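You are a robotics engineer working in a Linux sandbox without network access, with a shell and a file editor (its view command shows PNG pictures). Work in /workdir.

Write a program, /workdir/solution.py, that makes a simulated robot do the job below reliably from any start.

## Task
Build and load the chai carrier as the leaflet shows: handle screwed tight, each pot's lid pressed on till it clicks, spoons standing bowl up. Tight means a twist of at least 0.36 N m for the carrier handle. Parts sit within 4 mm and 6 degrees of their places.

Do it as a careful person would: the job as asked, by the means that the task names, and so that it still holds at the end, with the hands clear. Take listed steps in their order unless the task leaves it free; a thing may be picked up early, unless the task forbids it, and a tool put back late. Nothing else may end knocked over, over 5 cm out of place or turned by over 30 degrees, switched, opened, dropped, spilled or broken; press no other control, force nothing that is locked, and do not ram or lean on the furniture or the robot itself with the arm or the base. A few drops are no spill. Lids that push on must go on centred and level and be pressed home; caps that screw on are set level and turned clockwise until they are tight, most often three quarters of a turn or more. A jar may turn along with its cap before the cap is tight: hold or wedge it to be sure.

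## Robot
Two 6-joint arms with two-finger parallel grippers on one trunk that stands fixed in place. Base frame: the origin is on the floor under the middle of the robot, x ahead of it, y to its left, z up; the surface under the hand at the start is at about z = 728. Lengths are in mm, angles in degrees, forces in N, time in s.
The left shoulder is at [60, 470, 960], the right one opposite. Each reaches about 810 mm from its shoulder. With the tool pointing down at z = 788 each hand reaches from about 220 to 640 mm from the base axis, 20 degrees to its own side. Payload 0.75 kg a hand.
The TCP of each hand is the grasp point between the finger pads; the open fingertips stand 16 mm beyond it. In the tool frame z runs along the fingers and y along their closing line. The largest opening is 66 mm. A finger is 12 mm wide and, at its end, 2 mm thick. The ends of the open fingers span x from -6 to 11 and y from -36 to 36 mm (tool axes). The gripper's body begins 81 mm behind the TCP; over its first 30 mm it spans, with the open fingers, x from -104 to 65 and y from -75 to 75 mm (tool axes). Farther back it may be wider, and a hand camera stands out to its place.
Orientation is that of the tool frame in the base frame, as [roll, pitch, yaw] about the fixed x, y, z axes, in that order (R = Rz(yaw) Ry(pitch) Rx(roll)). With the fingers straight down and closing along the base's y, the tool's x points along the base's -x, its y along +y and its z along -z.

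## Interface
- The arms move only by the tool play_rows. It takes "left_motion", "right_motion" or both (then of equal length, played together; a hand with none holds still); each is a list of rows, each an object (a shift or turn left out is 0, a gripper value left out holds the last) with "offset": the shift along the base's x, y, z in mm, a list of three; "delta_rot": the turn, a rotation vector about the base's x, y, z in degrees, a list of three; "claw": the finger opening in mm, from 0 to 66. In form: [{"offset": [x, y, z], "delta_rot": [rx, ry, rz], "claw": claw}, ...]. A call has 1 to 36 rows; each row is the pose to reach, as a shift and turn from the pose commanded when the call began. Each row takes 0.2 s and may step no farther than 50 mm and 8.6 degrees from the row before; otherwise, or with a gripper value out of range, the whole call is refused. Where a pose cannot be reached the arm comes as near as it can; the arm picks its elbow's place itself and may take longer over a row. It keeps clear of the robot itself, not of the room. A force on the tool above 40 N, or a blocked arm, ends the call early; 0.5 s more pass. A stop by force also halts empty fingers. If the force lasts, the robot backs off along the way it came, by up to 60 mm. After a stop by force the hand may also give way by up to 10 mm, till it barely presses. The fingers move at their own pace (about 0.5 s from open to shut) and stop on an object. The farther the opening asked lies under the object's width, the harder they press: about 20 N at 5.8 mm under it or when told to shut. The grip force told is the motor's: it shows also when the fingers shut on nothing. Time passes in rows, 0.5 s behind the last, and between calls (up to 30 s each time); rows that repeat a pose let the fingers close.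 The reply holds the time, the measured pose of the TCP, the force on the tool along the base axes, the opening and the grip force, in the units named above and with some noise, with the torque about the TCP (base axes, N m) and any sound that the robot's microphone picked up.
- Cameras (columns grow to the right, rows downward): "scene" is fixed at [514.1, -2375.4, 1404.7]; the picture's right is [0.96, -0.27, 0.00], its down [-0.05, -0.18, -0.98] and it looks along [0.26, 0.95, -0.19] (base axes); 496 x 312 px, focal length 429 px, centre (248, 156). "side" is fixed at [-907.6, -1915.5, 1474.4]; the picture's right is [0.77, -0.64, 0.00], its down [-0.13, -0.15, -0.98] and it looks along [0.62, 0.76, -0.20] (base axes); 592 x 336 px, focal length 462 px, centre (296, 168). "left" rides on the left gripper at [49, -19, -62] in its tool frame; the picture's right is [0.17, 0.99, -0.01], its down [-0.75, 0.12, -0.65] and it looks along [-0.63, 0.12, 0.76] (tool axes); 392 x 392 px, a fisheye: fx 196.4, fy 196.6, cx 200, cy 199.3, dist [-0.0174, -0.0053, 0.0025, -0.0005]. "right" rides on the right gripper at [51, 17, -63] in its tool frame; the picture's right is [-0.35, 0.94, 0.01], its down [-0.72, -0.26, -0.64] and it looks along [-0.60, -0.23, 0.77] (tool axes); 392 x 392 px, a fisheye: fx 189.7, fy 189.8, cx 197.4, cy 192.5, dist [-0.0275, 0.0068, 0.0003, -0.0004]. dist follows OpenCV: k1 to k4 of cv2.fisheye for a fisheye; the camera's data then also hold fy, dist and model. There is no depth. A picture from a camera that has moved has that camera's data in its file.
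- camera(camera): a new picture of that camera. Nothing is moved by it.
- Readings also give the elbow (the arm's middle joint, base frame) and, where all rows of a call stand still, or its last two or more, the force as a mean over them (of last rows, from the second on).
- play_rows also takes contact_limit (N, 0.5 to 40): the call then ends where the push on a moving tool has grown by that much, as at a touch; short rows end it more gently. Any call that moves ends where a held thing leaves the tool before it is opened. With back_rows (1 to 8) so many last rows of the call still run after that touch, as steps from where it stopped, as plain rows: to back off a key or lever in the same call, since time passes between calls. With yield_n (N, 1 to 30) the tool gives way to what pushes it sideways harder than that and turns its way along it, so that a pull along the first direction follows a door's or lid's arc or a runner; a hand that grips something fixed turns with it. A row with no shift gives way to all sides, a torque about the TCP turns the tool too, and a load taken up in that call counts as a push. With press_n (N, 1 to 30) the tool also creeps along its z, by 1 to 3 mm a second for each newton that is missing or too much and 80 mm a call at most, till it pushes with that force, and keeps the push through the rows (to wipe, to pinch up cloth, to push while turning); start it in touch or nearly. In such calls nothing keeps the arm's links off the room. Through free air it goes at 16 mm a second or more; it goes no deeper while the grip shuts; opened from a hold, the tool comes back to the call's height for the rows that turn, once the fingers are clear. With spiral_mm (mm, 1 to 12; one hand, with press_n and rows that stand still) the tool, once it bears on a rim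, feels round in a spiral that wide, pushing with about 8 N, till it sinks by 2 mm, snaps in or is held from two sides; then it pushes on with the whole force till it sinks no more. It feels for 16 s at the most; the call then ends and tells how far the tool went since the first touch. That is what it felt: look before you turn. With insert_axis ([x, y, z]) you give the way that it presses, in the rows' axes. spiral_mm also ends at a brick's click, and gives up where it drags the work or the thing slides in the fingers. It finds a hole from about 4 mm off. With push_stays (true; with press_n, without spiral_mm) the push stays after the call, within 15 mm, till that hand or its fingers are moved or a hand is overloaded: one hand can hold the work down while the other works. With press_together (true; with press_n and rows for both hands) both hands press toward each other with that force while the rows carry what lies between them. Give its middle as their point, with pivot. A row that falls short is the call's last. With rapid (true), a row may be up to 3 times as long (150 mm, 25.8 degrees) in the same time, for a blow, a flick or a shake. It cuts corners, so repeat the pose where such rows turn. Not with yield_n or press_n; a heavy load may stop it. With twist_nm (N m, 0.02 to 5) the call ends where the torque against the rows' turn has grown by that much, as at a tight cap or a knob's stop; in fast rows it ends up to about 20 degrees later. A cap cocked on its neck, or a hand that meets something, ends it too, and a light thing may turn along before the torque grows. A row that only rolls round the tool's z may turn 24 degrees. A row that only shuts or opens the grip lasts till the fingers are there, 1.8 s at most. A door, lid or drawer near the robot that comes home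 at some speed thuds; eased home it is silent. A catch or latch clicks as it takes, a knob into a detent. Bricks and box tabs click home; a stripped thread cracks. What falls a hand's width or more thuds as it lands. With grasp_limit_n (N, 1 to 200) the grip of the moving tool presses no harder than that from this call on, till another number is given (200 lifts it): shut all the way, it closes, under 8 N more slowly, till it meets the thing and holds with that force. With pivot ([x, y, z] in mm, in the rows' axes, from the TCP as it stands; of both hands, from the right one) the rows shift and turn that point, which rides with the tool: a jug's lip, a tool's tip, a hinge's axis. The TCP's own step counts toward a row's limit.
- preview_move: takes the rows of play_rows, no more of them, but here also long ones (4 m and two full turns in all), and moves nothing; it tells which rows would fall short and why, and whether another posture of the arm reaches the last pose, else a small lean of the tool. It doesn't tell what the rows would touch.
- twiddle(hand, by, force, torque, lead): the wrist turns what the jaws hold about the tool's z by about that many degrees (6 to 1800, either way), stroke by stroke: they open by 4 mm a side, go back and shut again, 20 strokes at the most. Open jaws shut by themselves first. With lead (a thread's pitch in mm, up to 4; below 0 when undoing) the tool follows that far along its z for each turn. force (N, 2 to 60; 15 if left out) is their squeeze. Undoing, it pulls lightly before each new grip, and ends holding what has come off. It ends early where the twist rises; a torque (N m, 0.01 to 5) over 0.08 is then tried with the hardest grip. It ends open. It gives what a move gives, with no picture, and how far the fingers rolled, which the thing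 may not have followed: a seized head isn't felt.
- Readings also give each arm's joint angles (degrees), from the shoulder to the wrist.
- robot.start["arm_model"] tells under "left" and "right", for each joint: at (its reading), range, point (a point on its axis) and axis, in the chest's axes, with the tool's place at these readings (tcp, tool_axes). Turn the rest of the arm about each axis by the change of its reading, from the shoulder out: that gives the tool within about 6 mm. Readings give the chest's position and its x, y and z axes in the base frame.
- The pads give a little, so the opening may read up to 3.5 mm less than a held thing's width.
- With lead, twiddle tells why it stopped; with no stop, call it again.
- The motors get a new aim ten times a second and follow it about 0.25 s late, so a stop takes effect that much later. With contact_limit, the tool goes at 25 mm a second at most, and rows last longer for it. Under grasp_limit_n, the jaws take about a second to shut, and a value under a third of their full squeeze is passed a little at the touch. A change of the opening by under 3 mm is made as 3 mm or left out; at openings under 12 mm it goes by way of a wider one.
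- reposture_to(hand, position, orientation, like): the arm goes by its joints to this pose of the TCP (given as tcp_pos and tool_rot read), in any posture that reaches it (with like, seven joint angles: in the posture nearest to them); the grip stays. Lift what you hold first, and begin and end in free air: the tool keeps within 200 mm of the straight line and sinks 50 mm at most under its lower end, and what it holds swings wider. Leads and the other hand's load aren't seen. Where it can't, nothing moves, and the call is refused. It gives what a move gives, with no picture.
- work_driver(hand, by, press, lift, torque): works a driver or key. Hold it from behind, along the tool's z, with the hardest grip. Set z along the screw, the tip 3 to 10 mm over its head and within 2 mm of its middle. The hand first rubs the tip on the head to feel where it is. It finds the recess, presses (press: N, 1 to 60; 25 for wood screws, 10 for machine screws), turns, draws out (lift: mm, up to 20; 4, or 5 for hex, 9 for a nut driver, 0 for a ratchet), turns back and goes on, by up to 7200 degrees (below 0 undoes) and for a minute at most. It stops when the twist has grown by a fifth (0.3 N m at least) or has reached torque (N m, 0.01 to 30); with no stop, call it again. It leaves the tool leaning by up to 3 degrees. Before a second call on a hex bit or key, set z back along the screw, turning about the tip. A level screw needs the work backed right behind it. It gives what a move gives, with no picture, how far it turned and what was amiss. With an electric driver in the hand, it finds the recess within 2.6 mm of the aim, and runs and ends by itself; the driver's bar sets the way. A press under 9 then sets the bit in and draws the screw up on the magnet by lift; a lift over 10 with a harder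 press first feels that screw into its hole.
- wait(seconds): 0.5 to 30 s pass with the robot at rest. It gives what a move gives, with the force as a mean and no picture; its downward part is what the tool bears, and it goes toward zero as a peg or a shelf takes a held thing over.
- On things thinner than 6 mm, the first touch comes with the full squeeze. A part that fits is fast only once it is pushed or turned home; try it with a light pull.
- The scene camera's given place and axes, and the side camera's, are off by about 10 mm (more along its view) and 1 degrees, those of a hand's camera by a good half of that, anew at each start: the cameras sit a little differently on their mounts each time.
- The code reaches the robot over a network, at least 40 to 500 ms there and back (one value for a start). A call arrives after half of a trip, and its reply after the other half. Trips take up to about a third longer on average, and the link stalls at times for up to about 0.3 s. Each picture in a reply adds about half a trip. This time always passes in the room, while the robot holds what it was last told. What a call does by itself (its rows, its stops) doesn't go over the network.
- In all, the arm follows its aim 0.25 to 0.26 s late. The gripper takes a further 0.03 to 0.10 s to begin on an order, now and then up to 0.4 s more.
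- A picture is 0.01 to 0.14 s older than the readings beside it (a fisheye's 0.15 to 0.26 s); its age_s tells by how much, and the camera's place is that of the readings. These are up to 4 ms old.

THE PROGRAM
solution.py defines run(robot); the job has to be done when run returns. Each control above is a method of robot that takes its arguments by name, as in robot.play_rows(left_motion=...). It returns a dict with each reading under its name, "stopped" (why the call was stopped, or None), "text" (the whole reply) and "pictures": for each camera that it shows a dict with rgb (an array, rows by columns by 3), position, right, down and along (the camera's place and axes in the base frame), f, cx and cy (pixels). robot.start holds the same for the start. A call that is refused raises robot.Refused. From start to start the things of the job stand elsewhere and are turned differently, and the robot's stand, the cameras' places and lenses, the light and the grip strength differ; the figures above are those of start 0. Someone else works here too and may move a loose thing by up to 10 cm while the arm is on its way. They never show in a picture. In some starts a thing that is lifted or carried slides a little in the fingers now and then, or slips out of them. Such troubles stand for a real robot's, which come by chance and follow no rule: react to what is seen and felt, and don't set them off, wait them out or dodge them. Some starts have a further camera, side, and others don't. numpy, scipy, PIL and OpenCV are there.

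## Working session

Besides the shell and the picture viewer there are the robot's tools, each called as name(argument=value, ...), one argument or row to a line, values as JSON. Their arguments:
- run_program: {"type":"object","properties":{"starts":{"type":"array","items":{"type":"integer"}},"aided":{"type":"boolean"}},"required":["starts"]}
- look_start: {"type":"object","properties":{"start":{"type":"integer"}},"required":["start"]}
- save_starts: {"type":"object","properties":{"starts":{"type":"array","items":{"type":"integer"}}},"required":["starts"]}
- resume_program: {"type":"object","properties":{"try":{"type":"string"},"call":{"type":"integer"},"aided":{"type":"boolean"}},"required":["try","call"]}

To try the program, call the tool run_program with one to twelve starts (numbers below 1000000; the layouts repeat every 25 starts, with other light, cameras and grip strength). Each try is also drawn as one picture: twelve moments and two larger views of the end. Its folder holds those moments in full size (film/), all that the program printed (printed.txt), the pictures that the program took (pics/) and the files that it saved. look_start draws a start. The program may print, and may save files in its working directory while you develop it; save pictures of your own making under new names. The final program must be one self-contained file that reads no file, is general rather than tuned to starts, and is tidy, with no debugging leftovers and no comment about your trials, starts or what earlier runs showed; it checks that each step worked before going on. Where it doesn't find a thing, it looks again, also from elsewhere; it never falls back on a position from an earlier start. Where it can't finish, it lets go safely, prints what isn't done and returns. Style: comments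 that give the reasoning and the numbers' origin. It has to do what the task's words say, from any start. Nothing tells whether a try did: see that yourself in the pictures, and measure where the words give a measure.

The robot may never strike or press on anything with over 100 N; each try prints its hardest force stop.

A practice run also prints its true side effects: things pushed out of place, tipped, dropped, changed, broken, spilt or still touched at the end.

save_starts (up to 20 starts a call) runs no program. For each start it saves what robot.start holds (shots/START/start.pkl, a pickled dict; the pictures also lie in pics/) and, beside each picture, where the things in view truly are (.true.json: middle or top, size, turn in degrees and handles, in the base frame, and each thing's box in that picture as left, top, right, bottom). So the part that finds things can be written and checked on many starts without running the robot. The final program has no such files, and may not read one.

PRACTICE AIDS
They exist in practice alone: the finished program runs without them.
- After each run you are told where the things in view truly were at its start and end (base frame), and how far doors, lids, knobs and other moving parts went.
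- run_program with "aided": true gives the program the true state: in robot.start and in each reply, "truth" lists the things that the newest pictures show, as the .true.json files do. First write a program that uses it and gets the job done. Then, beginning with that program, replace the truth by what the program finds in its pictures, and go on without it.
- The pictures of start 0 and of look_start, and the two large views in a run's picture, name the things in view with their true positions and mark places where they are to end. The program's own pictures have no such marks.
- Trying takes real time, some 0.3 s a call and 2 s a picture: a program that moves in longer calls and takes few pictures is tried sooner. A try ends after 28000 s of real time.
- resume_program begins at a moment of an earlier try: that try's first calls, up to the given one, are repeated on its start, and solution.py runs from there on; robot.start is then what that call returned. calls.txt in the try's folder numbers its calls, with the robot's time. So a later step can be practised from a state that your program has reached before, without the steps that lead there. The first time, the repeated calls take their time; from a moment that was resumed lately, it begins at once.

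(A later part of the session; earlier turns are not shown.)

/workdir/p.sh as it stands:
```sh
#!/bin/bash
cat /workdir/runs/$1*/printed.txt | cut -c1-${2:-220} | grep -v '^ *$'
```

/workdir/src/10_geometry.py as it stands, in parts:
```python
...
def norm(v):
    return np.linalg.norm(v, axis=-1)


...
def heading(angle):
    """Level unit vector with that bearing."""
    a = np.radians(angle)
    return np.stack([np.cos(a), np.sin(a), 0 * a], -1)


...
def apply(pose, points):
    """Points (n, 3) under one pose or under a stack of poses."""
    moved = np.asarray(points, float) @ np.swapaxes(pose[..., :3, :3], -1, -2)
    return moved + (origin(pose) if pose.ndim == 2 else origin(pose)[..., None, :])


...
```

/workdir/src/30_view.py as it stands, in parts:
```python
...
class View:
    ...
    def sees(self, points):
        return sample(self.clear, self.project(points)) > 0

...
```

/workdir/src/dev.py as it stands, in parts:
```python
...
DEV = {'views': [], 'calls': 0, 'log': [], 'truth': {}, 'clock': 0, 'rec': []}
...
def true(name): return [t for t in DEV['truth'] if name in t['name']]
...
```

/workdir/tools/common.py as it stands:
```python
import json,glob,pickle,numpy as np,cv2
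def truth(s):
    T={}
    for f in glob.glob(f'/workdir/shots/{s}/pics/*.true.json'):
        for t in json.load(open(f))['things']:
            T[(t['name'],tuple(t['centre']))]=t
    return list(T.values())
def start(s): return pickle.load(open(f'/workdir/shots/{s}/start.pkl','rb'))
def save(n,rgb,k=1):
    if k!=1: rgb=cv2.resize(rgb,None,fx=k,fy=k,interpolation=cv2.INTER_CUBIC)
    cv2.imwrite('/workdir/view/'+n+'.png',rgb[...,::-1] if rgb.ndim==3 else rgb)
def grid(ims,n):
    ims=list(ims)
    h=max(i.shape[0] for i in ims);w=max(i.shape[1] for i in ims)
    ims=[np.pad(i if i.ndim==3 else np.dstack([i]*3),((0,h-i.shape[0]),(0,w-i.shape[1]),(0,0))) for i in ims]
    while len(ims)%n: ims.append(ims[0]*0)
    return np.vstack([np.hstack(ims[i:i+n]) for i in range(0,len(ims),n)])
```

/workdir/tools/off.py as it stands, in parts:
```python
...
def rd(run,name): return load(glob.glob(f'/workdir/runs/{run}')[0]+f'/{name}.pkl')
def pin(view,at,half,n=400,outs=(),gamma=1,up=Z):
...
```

run_program(
  starts=[1,2,3,4,6,7,8,9,10,11,12,13],
  aided=true,
)

```text
start 1: the program ran to its end; ended at 123 s after 76 calls; force stops 0; side effects: none; picture: runs/012_start1/film.png
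truly, at the start (base frame, mm): carrier base middle [566.0, -40.0, 757.0], turned -84.0 degrees; spacer sleeve middle [516.0, -291.0, 746.0], turned -34.0 degrees; ring plate middle [379.0, -43.0, 746.0], turned 92.0 degrees; cutting glass middle [344.0, 206.0, 771.0], turned -131.0 degrees; cutting glass middle [715.0, -369.0, 771.0], turned -26.0 degrees; cutting glass middle [532.0, 194.0, 771.0], turned 2.0 degrees; cutting glass middle [480.0, 296.0, 771.0], turned -136.0 degrees; cutting glass middle [419.0, -254.0, 771.0], turned -137.0 degrees; cutting glass middle [610.0, 317.0, 771.0], turned 9.0 degrees; white sugar pot middle [645.0, 257.0, 764.0], turned -180.0 degrees; green fennel pot middle [300.0, 313.0, 764.0], turned -36.0 degrees; stirring spoon middle [345.0, -321.0, 795.0], turned -37.0 degrees; stirring spoon middle [352.0, -362.0, 795.0], turned -47.0 degrees; carrier handle middle [347.0, -403.0, 740.0], turned 73.0 degrees; white pot lid middle [477.0, -378.0, 742.0], turned -88.0 degrees; green pot lid middle [654.0, -319.0, 742.0], turned 172.0 degrees
truly, at the end (base frame, mm): carrier base middle [566.0, -40.0, 757.0], turned -84.0 degrees; spacer sleeve middle [516.0, -291.0, 746.0], turned -34.0 degrees; ring plate middle [379.0, -43.0, 746.0], turned 92.0 degrees; cutting glass middle [344.0, 206.0, 771.0], turned -131.0 degrees; cutting glass middle [715.0, -369.0, 771.0], turned -26.0 degrees; cutting glass middle [532.0, 194.0, 771.0], turned 2.0 degrees; cutting glass middle [480.0, 296.0, 771.0], turned -136.0 degrees; cutting glass middle [419.0, -254.0, 771.0], turned -137.0 degrees; cutting glass middle [610.0, 317.0, 771.0], turned 9.0 degrees; white sugar pot middle [645.0, 257.0, 764.0], turned -180.0 degrees; green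 fennel pot middle [300.0, 313.0, 764.0], turned -36.0 degrees; stirring spoon middle [345.0, -321.0, 795.0], turned -37.0 degrees; stirring spoon middle [352.0, -362.0, 795.0], turned -47.0 degrees; carrier handle middle [347.0, -403.0, 740.0], turned 73.0 degrees; white pot lid middle [477.0, -378.0, 742.0], turned -88.0 degrees; green pot lid middle [654.0, -319.0, 742.0], turned 172.0 degrees

start 2: the program ran to its end; ended at 139 s after 76 calls; force stops 0; side effects: none; picture: runs/012_start2/film.png
truly, at the start (base frame, mm): carrier base middle [549.0, 136.0, 758.0], turned -90.0 degrees; spacer sleeve middle [612.0, -114.0, 747.0], turned -115.0 degrees; ring plate middle [348.0, 142.0, 748.0], turned -78.0 degrees; cutting glass middle [308.0, 375.0, 773.0], turned 20.0 degrees; cutting glass middle [348.0, 493.0, 773.0], turned -142.0 degrees; cutting glass middle [675.0, -96.0, 773.0], turned -90.0 degrees; cutting glass middle [229.0, 349.0, 773.0], turned -158.0 degrees; cutting glass middle [514.0, 423.0, 773.0], turned 129.0 degrees; cutting glass middle [240.0, 428.0, 773.0], turned 36.0 degrees; white sugar pot middle [411.0, 353.0, 765.0], turned 117.0 degrees; green fennel pot middle [509.0, -143.0, 765.0], turned 114.0 degrees; stirring spoon middle [392.0, -137.0, 796.0], turned -83.0 degrees; stirring spoon middle [397.0, -180.0, 796.0], turned -92.0 degrees; carrier handle middle [352.0, -120.0, 745.0], turned -57.0 degrees; white pot lid middle [524.0, -228.0, 744.0], turned 162.0 degrees; green pot lid middle [660.0, -180.0, 744.0], turned -169.0 degrees
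truly, at the end (base frame, mm): carrier base middle [549.0, 136.0, 758.0], turned -90.0 degrees; spacer sleeve middle [612.0, -114.0, 747.0], turned -115.0 degrees; ring plate middle [348.0, 142.0, 748.0], turned -78.0 degrees; cutting glass middle [308.0, 375.0, 773.0], turned 20.0 degrees; cutting glass middle [348.0, 493.0, 773.0], turned -142.0 degrees; cutting glass middle [675.0, -96.0, 773.0], turned -90.0 degrees; cutting glass middle [229.0, 349.0, 773.0], turned -158.0 degrees; cutting glass middle [514.0, 423.0, 773.0], turned 129.0 degrees; cutting glass middle [240.0, 428.0, 773.0], turned 36.0 degrees; white sugar pot middle [411.0, 353.0, 765.0], turned 117.0 degrees; green fennel pot middle [509.0, -143.0, 765.0], turned 114.0 degrees; stirring spoon middle [392.0, -137.0, 796.0], turned -83.0 degrees; stirring spoon middle [397.0, -180.0, 796.0], turned -92.0 degrees; carrier handle middle [352.0, -120.0, 745.0], turned -57.0 degrees; white pot lid middle [524.0, -228.0, 744.0], turned 162.0 degrees; green pot lid middle [660.0, -180.0, 744.0], turned -169.0 degrees

start 3: the program ran to its end; ended at 126 s after 77 calls; force stops 0; side effects: none; picture: runs/012_start3/film.png
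truly, at the start (base frame, mm): carrier base middle [553.0, 61.0, 761.0], turned -95.0 degrees; spacer sleeve middle [363.0, -213.0, 750.0], turned 31.0 degrees; ring plate middle [371.0, 29.0, 751.0], turned 88.0 degrees; cutting glass middle [533.0, -258.0, 776.0], turned 163.0 degrees; cutting glass middle [350.0, 363.0, 776.0], turned 156.0 degrees; cutting glass middle [490.0, 310.0, 776.0], turned 127.0 degrees; cutting glass middle [326.0, 268.0, 776.0], turned 10.0 degrees; cutting glass middle [694.0, 359.0, 776.0], turned 107.0 degrees; cutting glass middle [571.0, 382.0, 776.0], turned 102.0 degrees; white sugar pot middle [420.0, 380.0, 768.0], turned 6.0 degrees; green fennel pot middle [425.0, -199.0, 768.0], turned 153.0 degrees; stirring spoon middle [297.0, -239.0, 799.0], turned 24.0 degrees; stirring spoon middle [314.0, -282.0, 799.0], turned -60.0 degrees; carrier handle middle [276.0, -210.0, 810.0], turned -129.0 degrees; white pot lid middle [646.0, -297.0, 747.0], turned -79.0 degrees; green pot lid middle [410.0, -313.0, 747.0], turned -75.0 degrees
truly, at the end (base frame, mm): carrier base middle [553.0, 61.0, 761.0], turned -95.0 degrees; spacer sleeve middle [363.0, -213.0, 750.0], turned 31.0 degrees; ring plate middle [371.0, 29.0, 751.0], turned 88.0 degrees; cutting glass middle [533.0, -258.0, 776.0], turned 163.0 degrees; cutting glass middle [350.0, 363.0, 776.0], turned 156.0 degrees; cutting glass middle [490.0, 310.0, 776.0], turned 127.0 degrees; cutting glass middle [326.0, 268.0, 776.0], turned 10.0 degrees; cutting glass middle [694.0, 359.0, 776.0], turned 107.0 degrees; cutting glass middle [571.0, 382.0, 776.0], turned 102.0 degrees; white sugar pot middle [420.0, 380.0, 768.0], turned 6.0 degrees; green fennel pot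 middle [425.0, -199.0, 768.0], turned 153.0 degrees; stirring spoon middle [297.0, -239.0, 799.0], turned 24.0 degrees; stirring spoon middle [314.0, -282.0, 799.0], turned -60.0 degrees; carrier handle middle [276.0, -210.0, 810.0], turned -129.0 degrees; white pot lid middle [646.0, -297.0, 747.0], turned -79.0 degrees; green pot lid middle [410.0, -313.0, 747.0], turned -75.0 degrees

start 4: the program ran to its end; ended at 134 s after 77 calls; force stops 0; side effects: none; picture: runs/012_start4/film.png
truly, at the start (base frame, mm): carrier base middle [549.0, 4.0, 761.0], turned -84.0 degrees; spacer sleeve middle [379.0, -414.0, 750.0], turned 108.0 degrees; ring plate middle [374.0, -25.0, 750.0], turned 94.0 degrees; cutting glass middle [310.0, 218.0, 776.0], turned 112.0 degrees; cutting glass middle [306.0, 310.0, 776.0], turned 30.0 degrees; cutting glass middle [427.0, 202.0, 776.0], turned -88.0 degrees; cutting glass middle [590.0, -419.0, 776.0], turned 87.0 degrees; cutting glass middle [517.0, 236.0, 776.0], turned -32.0 degrees; cutting glass middle [553.0, -243.0, 776.0], turned -115.0 degrees; white sugar pot middle [613.0, 281.0, 768.0], turned 114.0 degrees; green fennel pot middle [444.0, 312.0, 768.0], turned 149.0 degrees; stirring spoon middle [355.0, -292.0, 799.0], turned -81.0 degrees; stirring spoon middle [367.0, -337.0, 799.0], turned -166.0 degrees; carrier handle middle [484.0, -330.0, 745.0], turned 3.0 degrees; white pot lid middle [758.0, -325.0, 746.0], turned -3.0 degrees; green pot lid middle [582.0, -311.0, 746.0], turned 127.0 degrees
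truly, at the end (base frame, mm): carrier base middle [549.0, 4.0, 761.0], turned -84.0 degrees; spacer sleeve middle [379.0, -414.0, 750.0], turned 108.0 degrees; ring plate middle [374.0, -25.0, 750.0], turned 94.0 degrees; cutting glass middle [310.0, 218.0, 776.0], turned 112.0 degrees; cutting glass middle [306.0, 310.0, 776.0], turned 30.0 degrees; cutting glass middle [427.0, 202.0, 776.0], turned -88.0 degrees; cutting glass middle [590.0, -419.0, 776.0], turned 87.0 degrees; cutting glass middle [517.0, 236.0, 776.0], turned -32.0 degrees; cutting glass middle [553.0, -243.0, 776.0], turned -115.0 degrees; white sugar pot middle [613.0, 281.0, 768.0], turned 114.0 degrees; green fennel pot middle [444.0, 312.0, 768.0], turned 149.0 degrees; stirring spoon middle [355.0, -292.0, 799.0], turned -81.0 degrees; stirring spoon middle [367.0, -337.0, 799.0], turned -166.0 degrees; carrier handle middle [484.0, -330.0, 745.0], turned 3.0 degrees; white pot lid middle [758.0, -325.0, 746.0], turned -3.0 degrees; green pot lid middle [582.0, -311.0, 746.0], turned 127.0 degrees

start 6: the program ran to its end; ended at 162 s after 77 calls; force stops 0; side effects: none; picture: runs/012_start6/film.png
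truly, at the start (base frame, mm): carrier base middle [534.0, 23.0, 763.0], turned -91.0 degrees; spacer sleeve middle [570.0, -303.0, 751.0], turned 20.0 degrees; ring plate middle [352.0, -33.0, 752.0], turned 92.0 degrees; cutting glass middle [355.0, 219.0, 777.0], turned 100.0 degrees; cutting glass middle [300.0, 337.0, 777.0], turned 108.0 degrees; cutting glass middle [574.0, -244.0, 777.0], turned 4.0 degrees; cutting glass middle [665.0, -202.0, 777.0], turned -12.0 degrees; cutting glass middle [560.0, 243.0, 777.0], turned -129.0 degrees; cutting glass middle [708.0, 330.0, 777.0], turned 93.0 degrees; white sugar pot middle [383.0, 303.0, 769.0], turned 140.0 degrees; green fennel pot middle [471.0, 231.0, 769.0], turned 98.0 degrees; stirring spoon middle [336.0, -296.0, 801.0], turned -107.0 degrees; stirring spoon middle [342.0, -339.0, 801.0], turned -63.0 degrees; carrier handle middle [458.0, -346.0, 746.0], turned 11.0 degrees; white pot lid middle [747.0, -351.0, 748.0], turned -95.0 degrees; green pot lid middle [389.0, -396.0, 748.0], turned -39.0 degrees
truly, at the end (base frame, mm): carrier base middle [534.0, 23.0, 763.0], turned -91.0 degrees; spacer sleeve middle [570.0, -303.0, 751.0], turned 20.0 degrees; ring plate middle [352.0, -33.0, 752.0], turned 92.0 degrees; cutting glass middle [355.0, 219.0, 777.0], turned 100.0 degrees; cutting glass middle [300.0, 337.0, 777.0], turned 108.0 degrees; cutting glass middle [574.0, -244.0, 777.0], turned 4.0 degrees; cutting glass middle [665.0, -202.0, 777.0], turned -12.0 degrees; cutting glass middle [560.0, 243.0, 777.0], turned -129.0 degrees; cutting glass middle [708.0, 330.0, 777.0], turned 93.0 degrees; white sugar pot middle [383.0, 303.0, 769.0], turned 140.0 degrees; green fennel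 pot middle [471.0, 231.0, 769.0], turned 98.0 degrees; stirring spoon middle [336.0, -296.0, 801.0], turned -107.0 degrees; stirring spoon middle [342.0, -339.0, 801.0], turned -63.0 degrees; carrier handle middle [458.0, -346.0, 746.0], turned 11.0 degrees; white pot lid middle [747.0, -351.0, 748.0], turned -95.0 degrees; green pot lid middle [389.0, -396.0, 748.0], turned -39.0 degrees

start 7: the program ran to its end; ended at 144 s after 76 calls; force stops 0; side effects: none; picture: runs/012_start7/film.png
truly, at the start (base frame, mm): carrier base middle [487.0, -118.0, 748.0], turned 81.0 degrees; spacer sleeve middle [605.0, -402.0, 737.0], turned 57.0 degrees; ring plate middle [312.0, -82.0, 737.0], turned -98.0 degrees; cutting glass middle [351.0, 141.0, 762.0], turned 4.0 degrees; cutting glass middle [378.0, -374.0, 762.0], turned 82.0 degrees; cutting glass middle [499.0, -447.0, 762.0], turned 84.0 degrees; cutting glass middle [413.0, 241.0, 762.0], turned -100.0 degrees; cutting glass middle [543.0, 149.0, 762.0], turned 52.0 degrees; cutting glass middle [681.0, 184.0, 762.0], turned 146.0 degrees; white sugar pot middle [473.0, 122.0, 755.0], turned -45.0 degrees; green fennel pot middle [343.0, 247.0, 755.0], turned -45.0 degrees; stirring spoon middle [239.0, -358.0, 786.0], turned -112.0 degrees; stirring spoon middle [222.0, -399.0, 786.0], turned -112.0 degrees; carrier handle middle [272.0, -380.0, 735.0], turned -12.0 degrees; white pot lid middle [211.0, -500.0, 733.0], turned 10.0 degrees; green pot lid middle [467.0, -326.0, 733.0], turned -156.0 degrees
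truly, at the end (base frame, mm): carrier base middle [487.0, -118.0, 748.0], turned 81.0 degrees; spacer sleeve middle [605.0, -402.0, 737.0], turned 57.0 degrees; ring plate middle [312.0, -82.0, 737.0], turned -98.0 degrees; cutting glass middle [351.0, 141.0, 762.0], turned 4.0 degrees; cutting glass middle [378.0, -374.0, 762.0], turned 82.0 degrees; cutting glass middle [499.0, -447.0, 762.0], turned 84.0 degrees; cutting glass middle [413.0, 241.0, 762.0], turned -100.0 degrees; cutting glass middle [543.0, 149.0, 762.0], turned 52.0 degrees; cutting glass middle [681.0, 184.0, 762.0], turned 146.0 degrees; white sugar pot middle [473.0, 122.0, 755.0], turned -45.0 degrees; green fennel pot middle [343.0, 247.0, 755.0], turned -45.0 degrees; stirring spoon middle [239.0, -358.0, 786.0], turned -112.0 degrees; stirring spoon middle [222.0, -399.0, 786.0], turned -112.0 degrees; carrier handle middle [272.0, -380.0, 735.0], turned -12.0 degrees; white pot lid middle [211.0, -500.0, 733.0], turned 10.0 degrees; green pot lid middle [467.0, -326.0, 733.0], turned -156.0 degrees

start 8: the program ran to its end; ended at 135 s after 77 calls; force stops 0; side effects: none; picture: runs/012_start8/film.png
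truly, at the start (base frame, mm): carrier base middle [542.0, -37.0, 759.0], turned -89.0 degrees; spacer sleeve middle [473.0, -444.0, 748.0], turned 101.0 degrees; ring plate middle [361.0, -62.0, 749.0], turned 95.0 degrees; cutting glass middle [313.0, 165.0, 774.0], turned -13.0 degrees; cutting glass middle [267.0, 259.0, 774.0], turned -5.0 degrees; cutting glass middle [554.0, -288.0, 774.0], turned 44.0 degrees; cutting glass middle [463.0, 277.0, 774.0], turned 158.0 degrees; cutting glass middle [501.0, 184.0, 774.0], turned -85.0 degrees; cutting glass middle [643.0, 249.0, 774.0], turned 49.0 degrees; white sugar pot middle [692.0, -409.0, 766.0], turned 62.0 degrees; green fennel pot middle [379.0, 191.0, 766.0], turned 130.0 degrees; stirring spoon middle [375.0, -401.0, 797.0], turned -73.0 degrees; stirring spoon middle [388.0, -443.0, 797.0], turned -73.0 degrees; carrier handle middle [453.0, -337.0, 744.0], turned -39.0 degrees; white pot lid middle [593.0, -368.0, 745.0], turned 10.0 degrees; green pot lid middle [710.0, -317.0, 745.0], turned -84.0 degrees
truly, at the end (base frame, mm): carrier base middle [542.0, -37.0, 759.0], turned -89.0 degrees; spacer sleeve middle [473.0, -444.0, 748.0], turned 101.0 degrees; ring plate middle [361.0, -62.0, 749.0], turned 95.0 degrees; cutting glass middle [313.0, 165.0, 774.0], turned -13.0 degrees; cutting glass middle [267.0, 259.0, 774.0], turned -5.0 degrees; cutting glass middle [554.0, -288.0, 774.0], turned 44.0 degrees; cutting glass middle [463.0, 277.0, 774.0], turned 158.0 degrees; cutting glass middle [501.0, 184.0, 774.0], turned -85.0 degrees; cutting glass middle [643.0, 249.0, 774.0], turned 49.0 degrees; white sugar pot middle [692.0, -409.0, 766.0], turned 62.0 degrees; green fennel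 pot middle [379.0, 191.0, 766.0], turned 130.0 degrees; stirring spoon middle [375.0, -401.0, 797.0], turned -73.0 degrees; stirring spoon middle [388.0, -443.0, 797.0], turned -73.0 degrees; carrier handle middle [453.0, -337.0, 744.0], turned -39.0 degrees; white pot lid middle [593.0, -368.0, 745.0], turned 10.0 degrees; green pot lid middle [710.0, -317.0, 745.0], turned -84.0 degrees

start 9: the program ran to its end; ended at 142 s after 77 calls; force stops 0; side effects: none; picture: runs/012_start9/film.png
truly, at the start (base frame, mm): carrier base middle [550.0, -30.0, 751.0], turned -94.0 degrees; spacer sleeve middle [406.0, -405.0, 740.0], turned -26.0 degrees; ring plate middle [360.0, 3.0, 740.0], turned 98.0 degrees; cutting glass middle [688.0, -280.0, 765.0], turned -16.0 degrees; cutting glass middle [341.0, 313.0, 765.0], turned 90.0 degrees; cutting glass middle [420.0, 250.0, 765.0], turned -4.0 degrees; cutting glass middle [435.0, 325.0, 765.0], turned 7.0 degrees; cutting glass middle [535.0, -276.0, 765.0], turned -39.0 degrees; cutting glass middle [518.0, 289.0, 765.0], turned 143.0 degrees; white sugar pot middle [322.0, 228.0, 758.0], turned -159.0 degrees; green fennel pot middle [550.0, 219.0, 758.0], turned -176.0 degrees; stirring spoon middle [299.0, -287.0, 789.0], turned -179.0 degrees; stirring spoon middle [324.0, -320.0, 789.0], turned 131.0 degrees; carrier handle middle [315.0, -440.0, 735.0], turned -116.0 degrees; white pot lid middle [444.0, -359.0, 736.0], turned 38.0 degrees; green pot lid middle [406.0, -216.0, 736.0], turned 100.0 degrees
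truly, at the end (base frame, mm): carrier base middle [550.0, -30.0, 751.0], turned -94.0 degrees; spacer sleeve middle [406.0, -405.0, 740.0], turned -26.0 degrees; ring plate middle [360.0, 3.0, 740.0], turned 98.0 degrees; cutting glass middle [688.0, -280.0, 765.0], turned -16.0 degrees; cutting glass middle [341.0, 313.0, 765.0], turned 90.0 degrees; cutting glass middle [420.0, 250.0, 765.0], turned -4.0 degrees; cutting glass middle [435.0, 325.0, 765.0], turned 7.0 degrees; cutting glass middle [535.0, -276.0, 765.0], turned -39.0 degrees; cutting glass middle [518.0, 289.0, 765.0], turned 143.0 degrees; white sugar pot middle [322.0, 228.0, 758.0], turned -159.0 degrees; green fennel pot middle [550.0, 219.0, 758.0], turned -176.0 degrees; stirring spoon middle [299.0, -287.0, 789.0], turned -179.0 degrees; stirring spoon middle [324.0, -320.0, 789.0], turned 131.0 degrees; carrier handle middle [315.0, -440.0, 735.0], turned -116.0 degrees; white pot lid middle [444.0, -359.0, 736.0], turned 38.0 degrees; green pot lid middle [406.0, -216.0, 736.0], turned 100.0 degrees

start 10: the program ran to its end; ended at 129 s after 76 calls; force stops 0; side effects: none; picture: runs/012_start10/film.png
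truly, at the start (base frame, mm): carrier base middle [538.0, 106.0, 762.0], turned -79.0 degrees; spacer sleeve middle [479.0, -291.0, 751.0], turned -127.0 degrees; ring plate middle [350.0, 88.0, 752.0], turned -77.0 degrees; cutting glass middle [305.0, 299.0, 777.0], turned -41.0 degrees; cutting glass middle [585.0, -160.0, 777.0], turned 17.0 degrees; cutting glass middle [224.0, 388.0, 777.0], turned 0.0 degrees; cutting glass middle [393.0, 354.0, 777.0], turned 146.0 degrees; cutting glass middle [548.0, 398.0, 777.0], turned 7.0 degrees; cutting glass middle [614.0, 505.0, 777.0], turned -144.0 degrees; white sugar pot middle [418.0, 458.0, 769.0], turned -132.0 degrees; green fennel pot middle [428.0, -318.0, 769.0], turned -53.0 degrees; stirring spoon middle [398.0, -167.0, 800.0], turned -104.0 degrees; stirring spoon middle [404.0, -208.0, 800.0], turned -5.0 degrees; carrier handle middle [450.0, -223.0, 746.0], turned 136.0 degrees; white pot lid middle [684.0, -230.0, 748.0], turned 57.0 degrees; green pot lid middle [570.0, -251.0, 748.0], turned 86.0 degrees
truly, at the end (base frame, mm): carrier base middle [538.0, 106.0, 762.0], turned -79.0 degrees; spacer sleeve middle [479.0, -291.0, 751.0], turned -127.0 degrees; ring plate middle [350.0, 88.0, 752.0], turned -77.0 degrees; cutting glass middle [305.0, 299.0, 777.0], turned -41.0 degrees; cutting glass middle [585.0, -160.0, 777.0], turned 17.0 degrees; cutting glass middle [224.0, 388.0, 777.0], turned 0.0 degrees; cutting glass middle [393.0, 354.0, 777.0], turned 146.0 degrees; cutting glass middle [548.0, 398.0, 777.0], turned 7.0 degrees; cutting glass middle [614.0, 505.0, 777.0], turned -144.0 degrees; white sugar pot middle [418.0, 458.0, 769.0], turned -132.0 degrees; green fennel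 pot middle [428.0, -318.0, 769.0], turned -53.0 degrees; stirring spoon middle [398.0, -167.0, 800.0], turned -104.0 degrees; stirring spoon middle [404.0, -208.0, 800.0], turned -5.0 degrees; carrier handle middle [450.0, -223.0, 746.0], turned 136.0 degrees; white pot lid middle [684.0, -230.0, 748.0], turned 57.0 degrees; green pot lid middle [570.0, -251.0, 748.0], turned 86.0 degrees

start 11: the program ran to its end; ended at 129 s after 76 calls; force stops 0; side effects: none; picture: runs/012_start11/film.png
truly, at the start (base frame, mm): carrier base middle [561.0, 24.0, 755.0], turned -92.0 degrees; spacer sleeve middle [465.0, -287.0, 744.0], turned 77.0 degrees; ring plate middle [384.0, 39.0, 745.0], turned 85.0 degrees; cutting glass middle [512.0, 280.0, 770.0], turned -39.0 degrees; cutting glass middle [525.0, -236.0, 770.0], turned -79.0 degrees; cutting glass middle [456.0, -198.0, 770.0], turned 89.0 degrees; cutting glass middle [498.0, 367.0, 770.0], turned -174.0 degrees; cutting glass middle [617.0, 256.0, 770.0], turned 100.0 degrees; cutting glass middle [356.0, 370.0, 770.0], turned -121.0 degrees; white sugar pot middle [690.0, 334.0, 762.0], turned -16.0 degrees; green fennel pot middle [360.0, 263.0, 762.0], turned -153.0 degrees; stirring spoon middle [350.0, -304.0, 793.0], turned -55.0 degrees; stirring spoon middle [335.0, -345.0, 793.0], turned -36.0 degrees; carrier handle middle [315.0, -246.0, 739.0], turned 138.0 degrees; white pot lid middle [546.0, -310.0, 741.0], turned 3.0 degrees; green pot lid middle [654.0, -292.0, 741.0], turned -13.0 degrees
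truly, at the end (base frame, mm): carrier base middle [561.0, 24.0, 755.0], turned -92.0 degrees; spacer sleeve middle [465.0, -287.0, 744.0], turned 77.0 degrees; ring plate middle [384.0, 39.0, 745.0], turned 85.0 degrees; cutting glass middle [512.0, 280.0, 770.0], turned -39.0 degrees; cutting glass middle [525.0, -236.0, 770.0], turned -79.0 degrees; cutting glass middle [456.0, -198.0, 770.0], turned 89.0 degrees; cutting glass middle [498.0, 367.0, 770.0], turned -174.0 degrees; cutting glass middle [617.0, 256.0, 770.0], turned 100.0 degrees; cutting glass middle [356.0, 370.0, 770.0], turned -121.0 degrees; white sugar pot middle [690.0, 334.0, 762.0], turned -16.0 degrees; green fennel pot middle [360.0, 263.0, 762.0], turned -153.0 degrees; stirring spoon middle [350.0, -304.0, 793.0], turned -55.0 degrees; stirring spoon middle [335.0, -345.0, 793.0], turned -36.0 degrees; carrier handle middle [315.0, -246.0, 739.0], turned 138.0 degrees; white pot lid middle [546.0, -310.0, 741.0], turned 3.0 degrees; green pot lid middle [654.0, -292.0, 741.0], turned -13.0 degrees

start 12: the program ran to its end; ended at 160 s after 77 calls; force stops 0; side effects: none; picture: runs/012_start12/film.png
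truly, at the start (base frame, mm): carrier base middle [555.0, 8.0, 749.0], turned -80.0 degrees; spacer sleeve middle [431.0, -396.0, 738.0], turned -127.0 degrees; ring plate middle [360.0, -7.0, 738.0], turned 99.0 degrees; cutting glass middle [330.0, 217.0, 763.0], turned 150.0 degrees; cutting glass middle [357.0, 328.0, 763.0], turned 14.0 degrees; cutting glass middle [434.0, 242.0, 763.0], turned -159.0 degrees; cutting glass middle [250.0, 322.0, 763.0], turned -171.0 degrees; cutting glass middle [472.0, 321.0, 763.0], turned 152.0 degrees; cutting glass middle [557.0, 275.0, 763.0], turned -164.0 degrees; white sugar pot middle [362.0, -448.0, 756.0], turned 66.0 degrees; green fennel pot middle [443.0, -285.0, 756.0], turned -156.0 degrees; stirring spoon middle [359.0, -290.0, 787.0], turned -71.0 degrees; stirring spoon middle [373.0, -332.0, 787.0], turned -87.0 degrees; carrier handle middle [545.0, -282.0, 732.0], turned 121.0 degrees; white pot lid middle [624.0, -202.0, 734.0], turned 176.0 degrees; green pot lid middle [584.0, -362.0, 734.0], turned -99.0 degrees
truly, at the end (base frame, mm): carrier base middle [555.0, 8.0, 749.0], turned -80.0 degrees; spacer sleeve middle [431.0, -396.0, 738.0], turned -127.0 degrees; ring plate middle [360.0, -7.0, 738.0], turned 99.0 degrees; cutting glass middle [330.0, 217.0, 763.0], turned 150.0 degrees; cutting glass middle [357.0, 328.0, 763.0], turned 14.0 degrees; cutting glass middle [434.0, 242.0, 763.0], turned -159.0 degrees; cutting glass middle [250.0, 322.0, 763.0], turned -171.0 degrees; cutting glass middle [472.0, 321.0, 763.0], turned 152.0 degrees; cutting glass middle [557.0, 275.0, 763.0], turned -164.0 degrees; white sugar pot middle [362.0, -448.0, 756.0], turned 66.0 degrees; green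 fennel pot middle [443.0, -285.0, 756.0], turned -156.0 degrees; stirring spoon middle [359.0, -290.0, 787.0], turned -71.0 degrees; stirring spoon middle [373.0, -332.0, 787.0], turned -87.0 degrees; carrier handle middle [545.0, -282.0, 732.0], turned 121.0 degrees; white pot lid middle [624.0, -202.0, 734.0], turned 176.0 degrees; green pot lid middle [584.0, -362.0, 734.0], turned -99.0 degrees

start 13: the program ran to its end; ended at 135 s after 76 calls; force stops 0; side effects: none; picture: runs/012_start13/film.png
truly, at the start (base frame, mm): carrier base middle [610.0, 28.0, 760.0], turned -88.0 degrees; spacer sleeve middle [528.0, -338.0, 749.0], turned -170.0 degrees; ring plate middle [410.0, 35.0, 749.0], turned 93.0 degrees; cutting glass middle [460.0, -244.0, 775.0], turned -84.0 degrees; cutting glass middle [375.0, 360.0, 775.0], turned -111.0 degrees; cutting glass middle [583.0, 251.0, 775.0], turned -74.0 degrees; cutting glass middle [479.0, 357.0, 775.0], turned -91.0 degrees; cutting glass middle [754.0, 384.0, 775.0], turned 18.0 degrees; cutting glass middle [386.0, 262.0, 775.0], turned -13.0 degrees; white sugar pot middle [534.0, -208.0, 767.0], turned -169.0 degrees; green fennel pot middle [489.0, 267.0, 767.0], turned 142.0 degrees; stirring spoon middle [387.0, -258.0, 798.0], turned -109.0 degrees; stirring spoon middle [384.0, -300.0, 798.0], turned 18.0 degrees; carrier handle middle [325.0, -259.0, 746.0], turned 159.0 degrees; white pot lid middle [610.0, -331.0, 745.0], turned -111.0 degrees; green pot lid middle [694.0, -189.0, 745.0], turned -38.0 degrees
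truly, at the end (base frame, mm): carrier base middle [610.0, 28.0, 760.0], turned -88.0 degrees; spacer sleeve middle [528.0, -338.0, 749.0], turned -170.0 degrees; ring plate middle [410.0, 35.0, 749.0], turned 93.0 degrees; cutting glass middle [460.0, -244.0, 775.0], turned -84.0 degrees; cutting glass middle [375.0, 360.0, 775.0], turned -111.0 degrees; cutting glass middle [583.0, 251.0, 775.0], turned -74.0 degrees; cutting glass middle [479.0, 357.0, 775.0], turned -91.0 degrees; cutting glass middle [754.0, 384.0, 775.0], turned 18.0 degrees; cutting glass middle [386.0, 262.0, 775.0], turned -13.0 degrees; white sugar pot middle [534.0, -208.0, 767.0], turned -169.0 degrees; green fennel pot middle [489.0, 267.0, 767.0], turned 142.0 degrees; stirring spoon middle [387.0, -258.0, 798.0], turned -109.0 degrees; stirring spoon middle [384.0, -300.0, 798.0], turned 18.0 degrees; carrier handle middle [325.0, -259.0, 746.0], turned 159.0 degrees; white pot lid middle [610.0, -331.0, 745.0], turned -111.0 degrees; green pot lid middle [694.0, -189.0, 745.0], turned -38.0 degrees
```

```bash
cd /workdir; ./p.sh 012 | grep -E 'misfit|real|0/0|Error|Trouble|says'
```

```text
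[0/0] 6069.33
[45/20] calibration misfit [2.4 2.8 4.  4.3 2.2 3.  2.2 1.9 2.5 3.1 1.6 5.1 5.3 1.  2.7 2.1 3.1 3.3 2.4 4.1]
real 140 cpu 10
[0/0] 6099.91
[45/20] calibration misfit [ 8.   1.4  1.4  1.4  0.9  0.7  0.7  1.1  1.9  4.6  2.2  1.4  2.4  0.9  3.5 10.1  2.9  2.8  1.7  3.8]
real 130 cpu 10
[0/0] 6004.43
[45/20] calibration misfit [4.9 2.8 3.6 1.6 3.7 1.3 2.8 2.2 4.1 7.9 1.6 2.1 2.8 1.8 1.7 1.4 2.4 1.7 2.9 1.6]
real 150 cpu 10
[0/0] 6054.02
[46/20] calibration misfit [1.3 2.4 3.1 2.  1.3 1.2 2.4 2.4 2.6 1.5 1.8 0.9 1.4 1.8 1.7 1.5 1.  1.4 0.7 2.2]
real 172 cpu 10
[0/0] 6096.72
[45/20] calibration misfit [4.  3.9 4.3 2.3 4.7 3.7 4.  4.1 3.2 5.2 3.4 1.2 2.5 1.1 1.5 1.  1.9 2.6 1.3 4. ]
real 134 cpu 10
[0/0] 6009.99
[45/20] calibration misfit [3.2 2.3 4.4 1.7 3.4 1.9 2.5 1.3 2.8 5.8 4.1 2.5 3.3 1.8 1.8 2.2 3.2 2.2 1.9 4.2]
real 166 cpu 10
[0/0] 6087.97
[46/20] calibration misfit [2.7 2.2 4.2 2.9 2.  2.4 2.9 1.9 3.3 3.8 2.7 2.1 2.5 2.5 2.3 2.4 4.  3.2 2.8 5.1]
real 131 cpu 10
[0/0] 6088.14
[46/20] calibration misfit [3.8 3.9 2.9 2.4 2.8 1.9 3.1 1.9 5.4 4.1 3.3 2.5 2.2 2.4 2.  2.9 2.9 3.  3.1 2.8]
real 136 cpu 10
[0/0] 6009.93
[46/20] calibration misfit [2.9 3.3 4.5 1.5 3.4 1.6 3.9 1.2 3.3 4.6 1.2 1.4 0.9 1.  1.  0.9 1.7 1.7 0.8 1.8]
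real 170 cpu 10
[0/0] 6066.09
[45/20] calibration misfit [0.9 2.2 3.5 2.3 4.  1.4 2.5 2.5 2.5 2.7 1.6 1.3 1.  1.4 2.1 1.1 4.3 2.6 2.2 2.4]
real 154 cpu 10
[0/0] 6008.46
[46/20] calibration misfit [2.8 3.7 2.1 3.1 1.2 3.2 1.9 0.7 2.7 2.2 2.  2.1 5.  2.2 4.7 9.1 3.5 1.6 2.2 4.9]
real 159 cpu 10
[0/0] 6062.38
[46/20] calibration misfit [1.6 2.6 3.7 3.3 2.4 1.9 2.  1.6 3.5 4.6 0.9 1.3 2.5 1.5 1.5 1.  1.1 1.9 1.  2.1]
real 147 cpu 10
```

```bash
cd /workdir/tools; cat >> off.py <<'E'
def surveys(pat='0[01][92]_start*'):
    return sorted([d.split('/')[-2] for d in glob.glob(f'/workdir/runs/{pat}/ck_sur.pkl')],key=lambda d:int(d.split('start')[1]))
def sur(d):
    V=rd(d,'views');_,(room,plate,G)=rd(d,'ck_sur');DEV['truth']=V[-1].truth;return V,room,plate,G
E
cat > t4.py <<'E'
from off import *
A=[];B=[]
for d in surveys():
    V,room,plate,G=sur(d)
    b=apply(G,true('base')[0]['centre'])+[130,-70,10]
    v=min([v for v in V if v.sees(np.array([b,b-80*Y,b+60*Y])).all()],key=lambda v:norm(v.eye-b))
    A.append(pin(v,b,150,200)[40:160])
    h=apply(G,true('handle')[0]['centre'])
    v=min([v for v in V if v.sees(h+70*heading(np.arange(0,360,45))).all()],key=lambda v:norm(v.eye-h))
    B.append(cv2.putText(pin(v,h,110,310,up=X),d[9:],(5,20),0,.7,(255,255,0),2))
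save('a',grid(A,5));save('b',grid(B,5))
E
python3 t4.py
```

```text
(no output)
```

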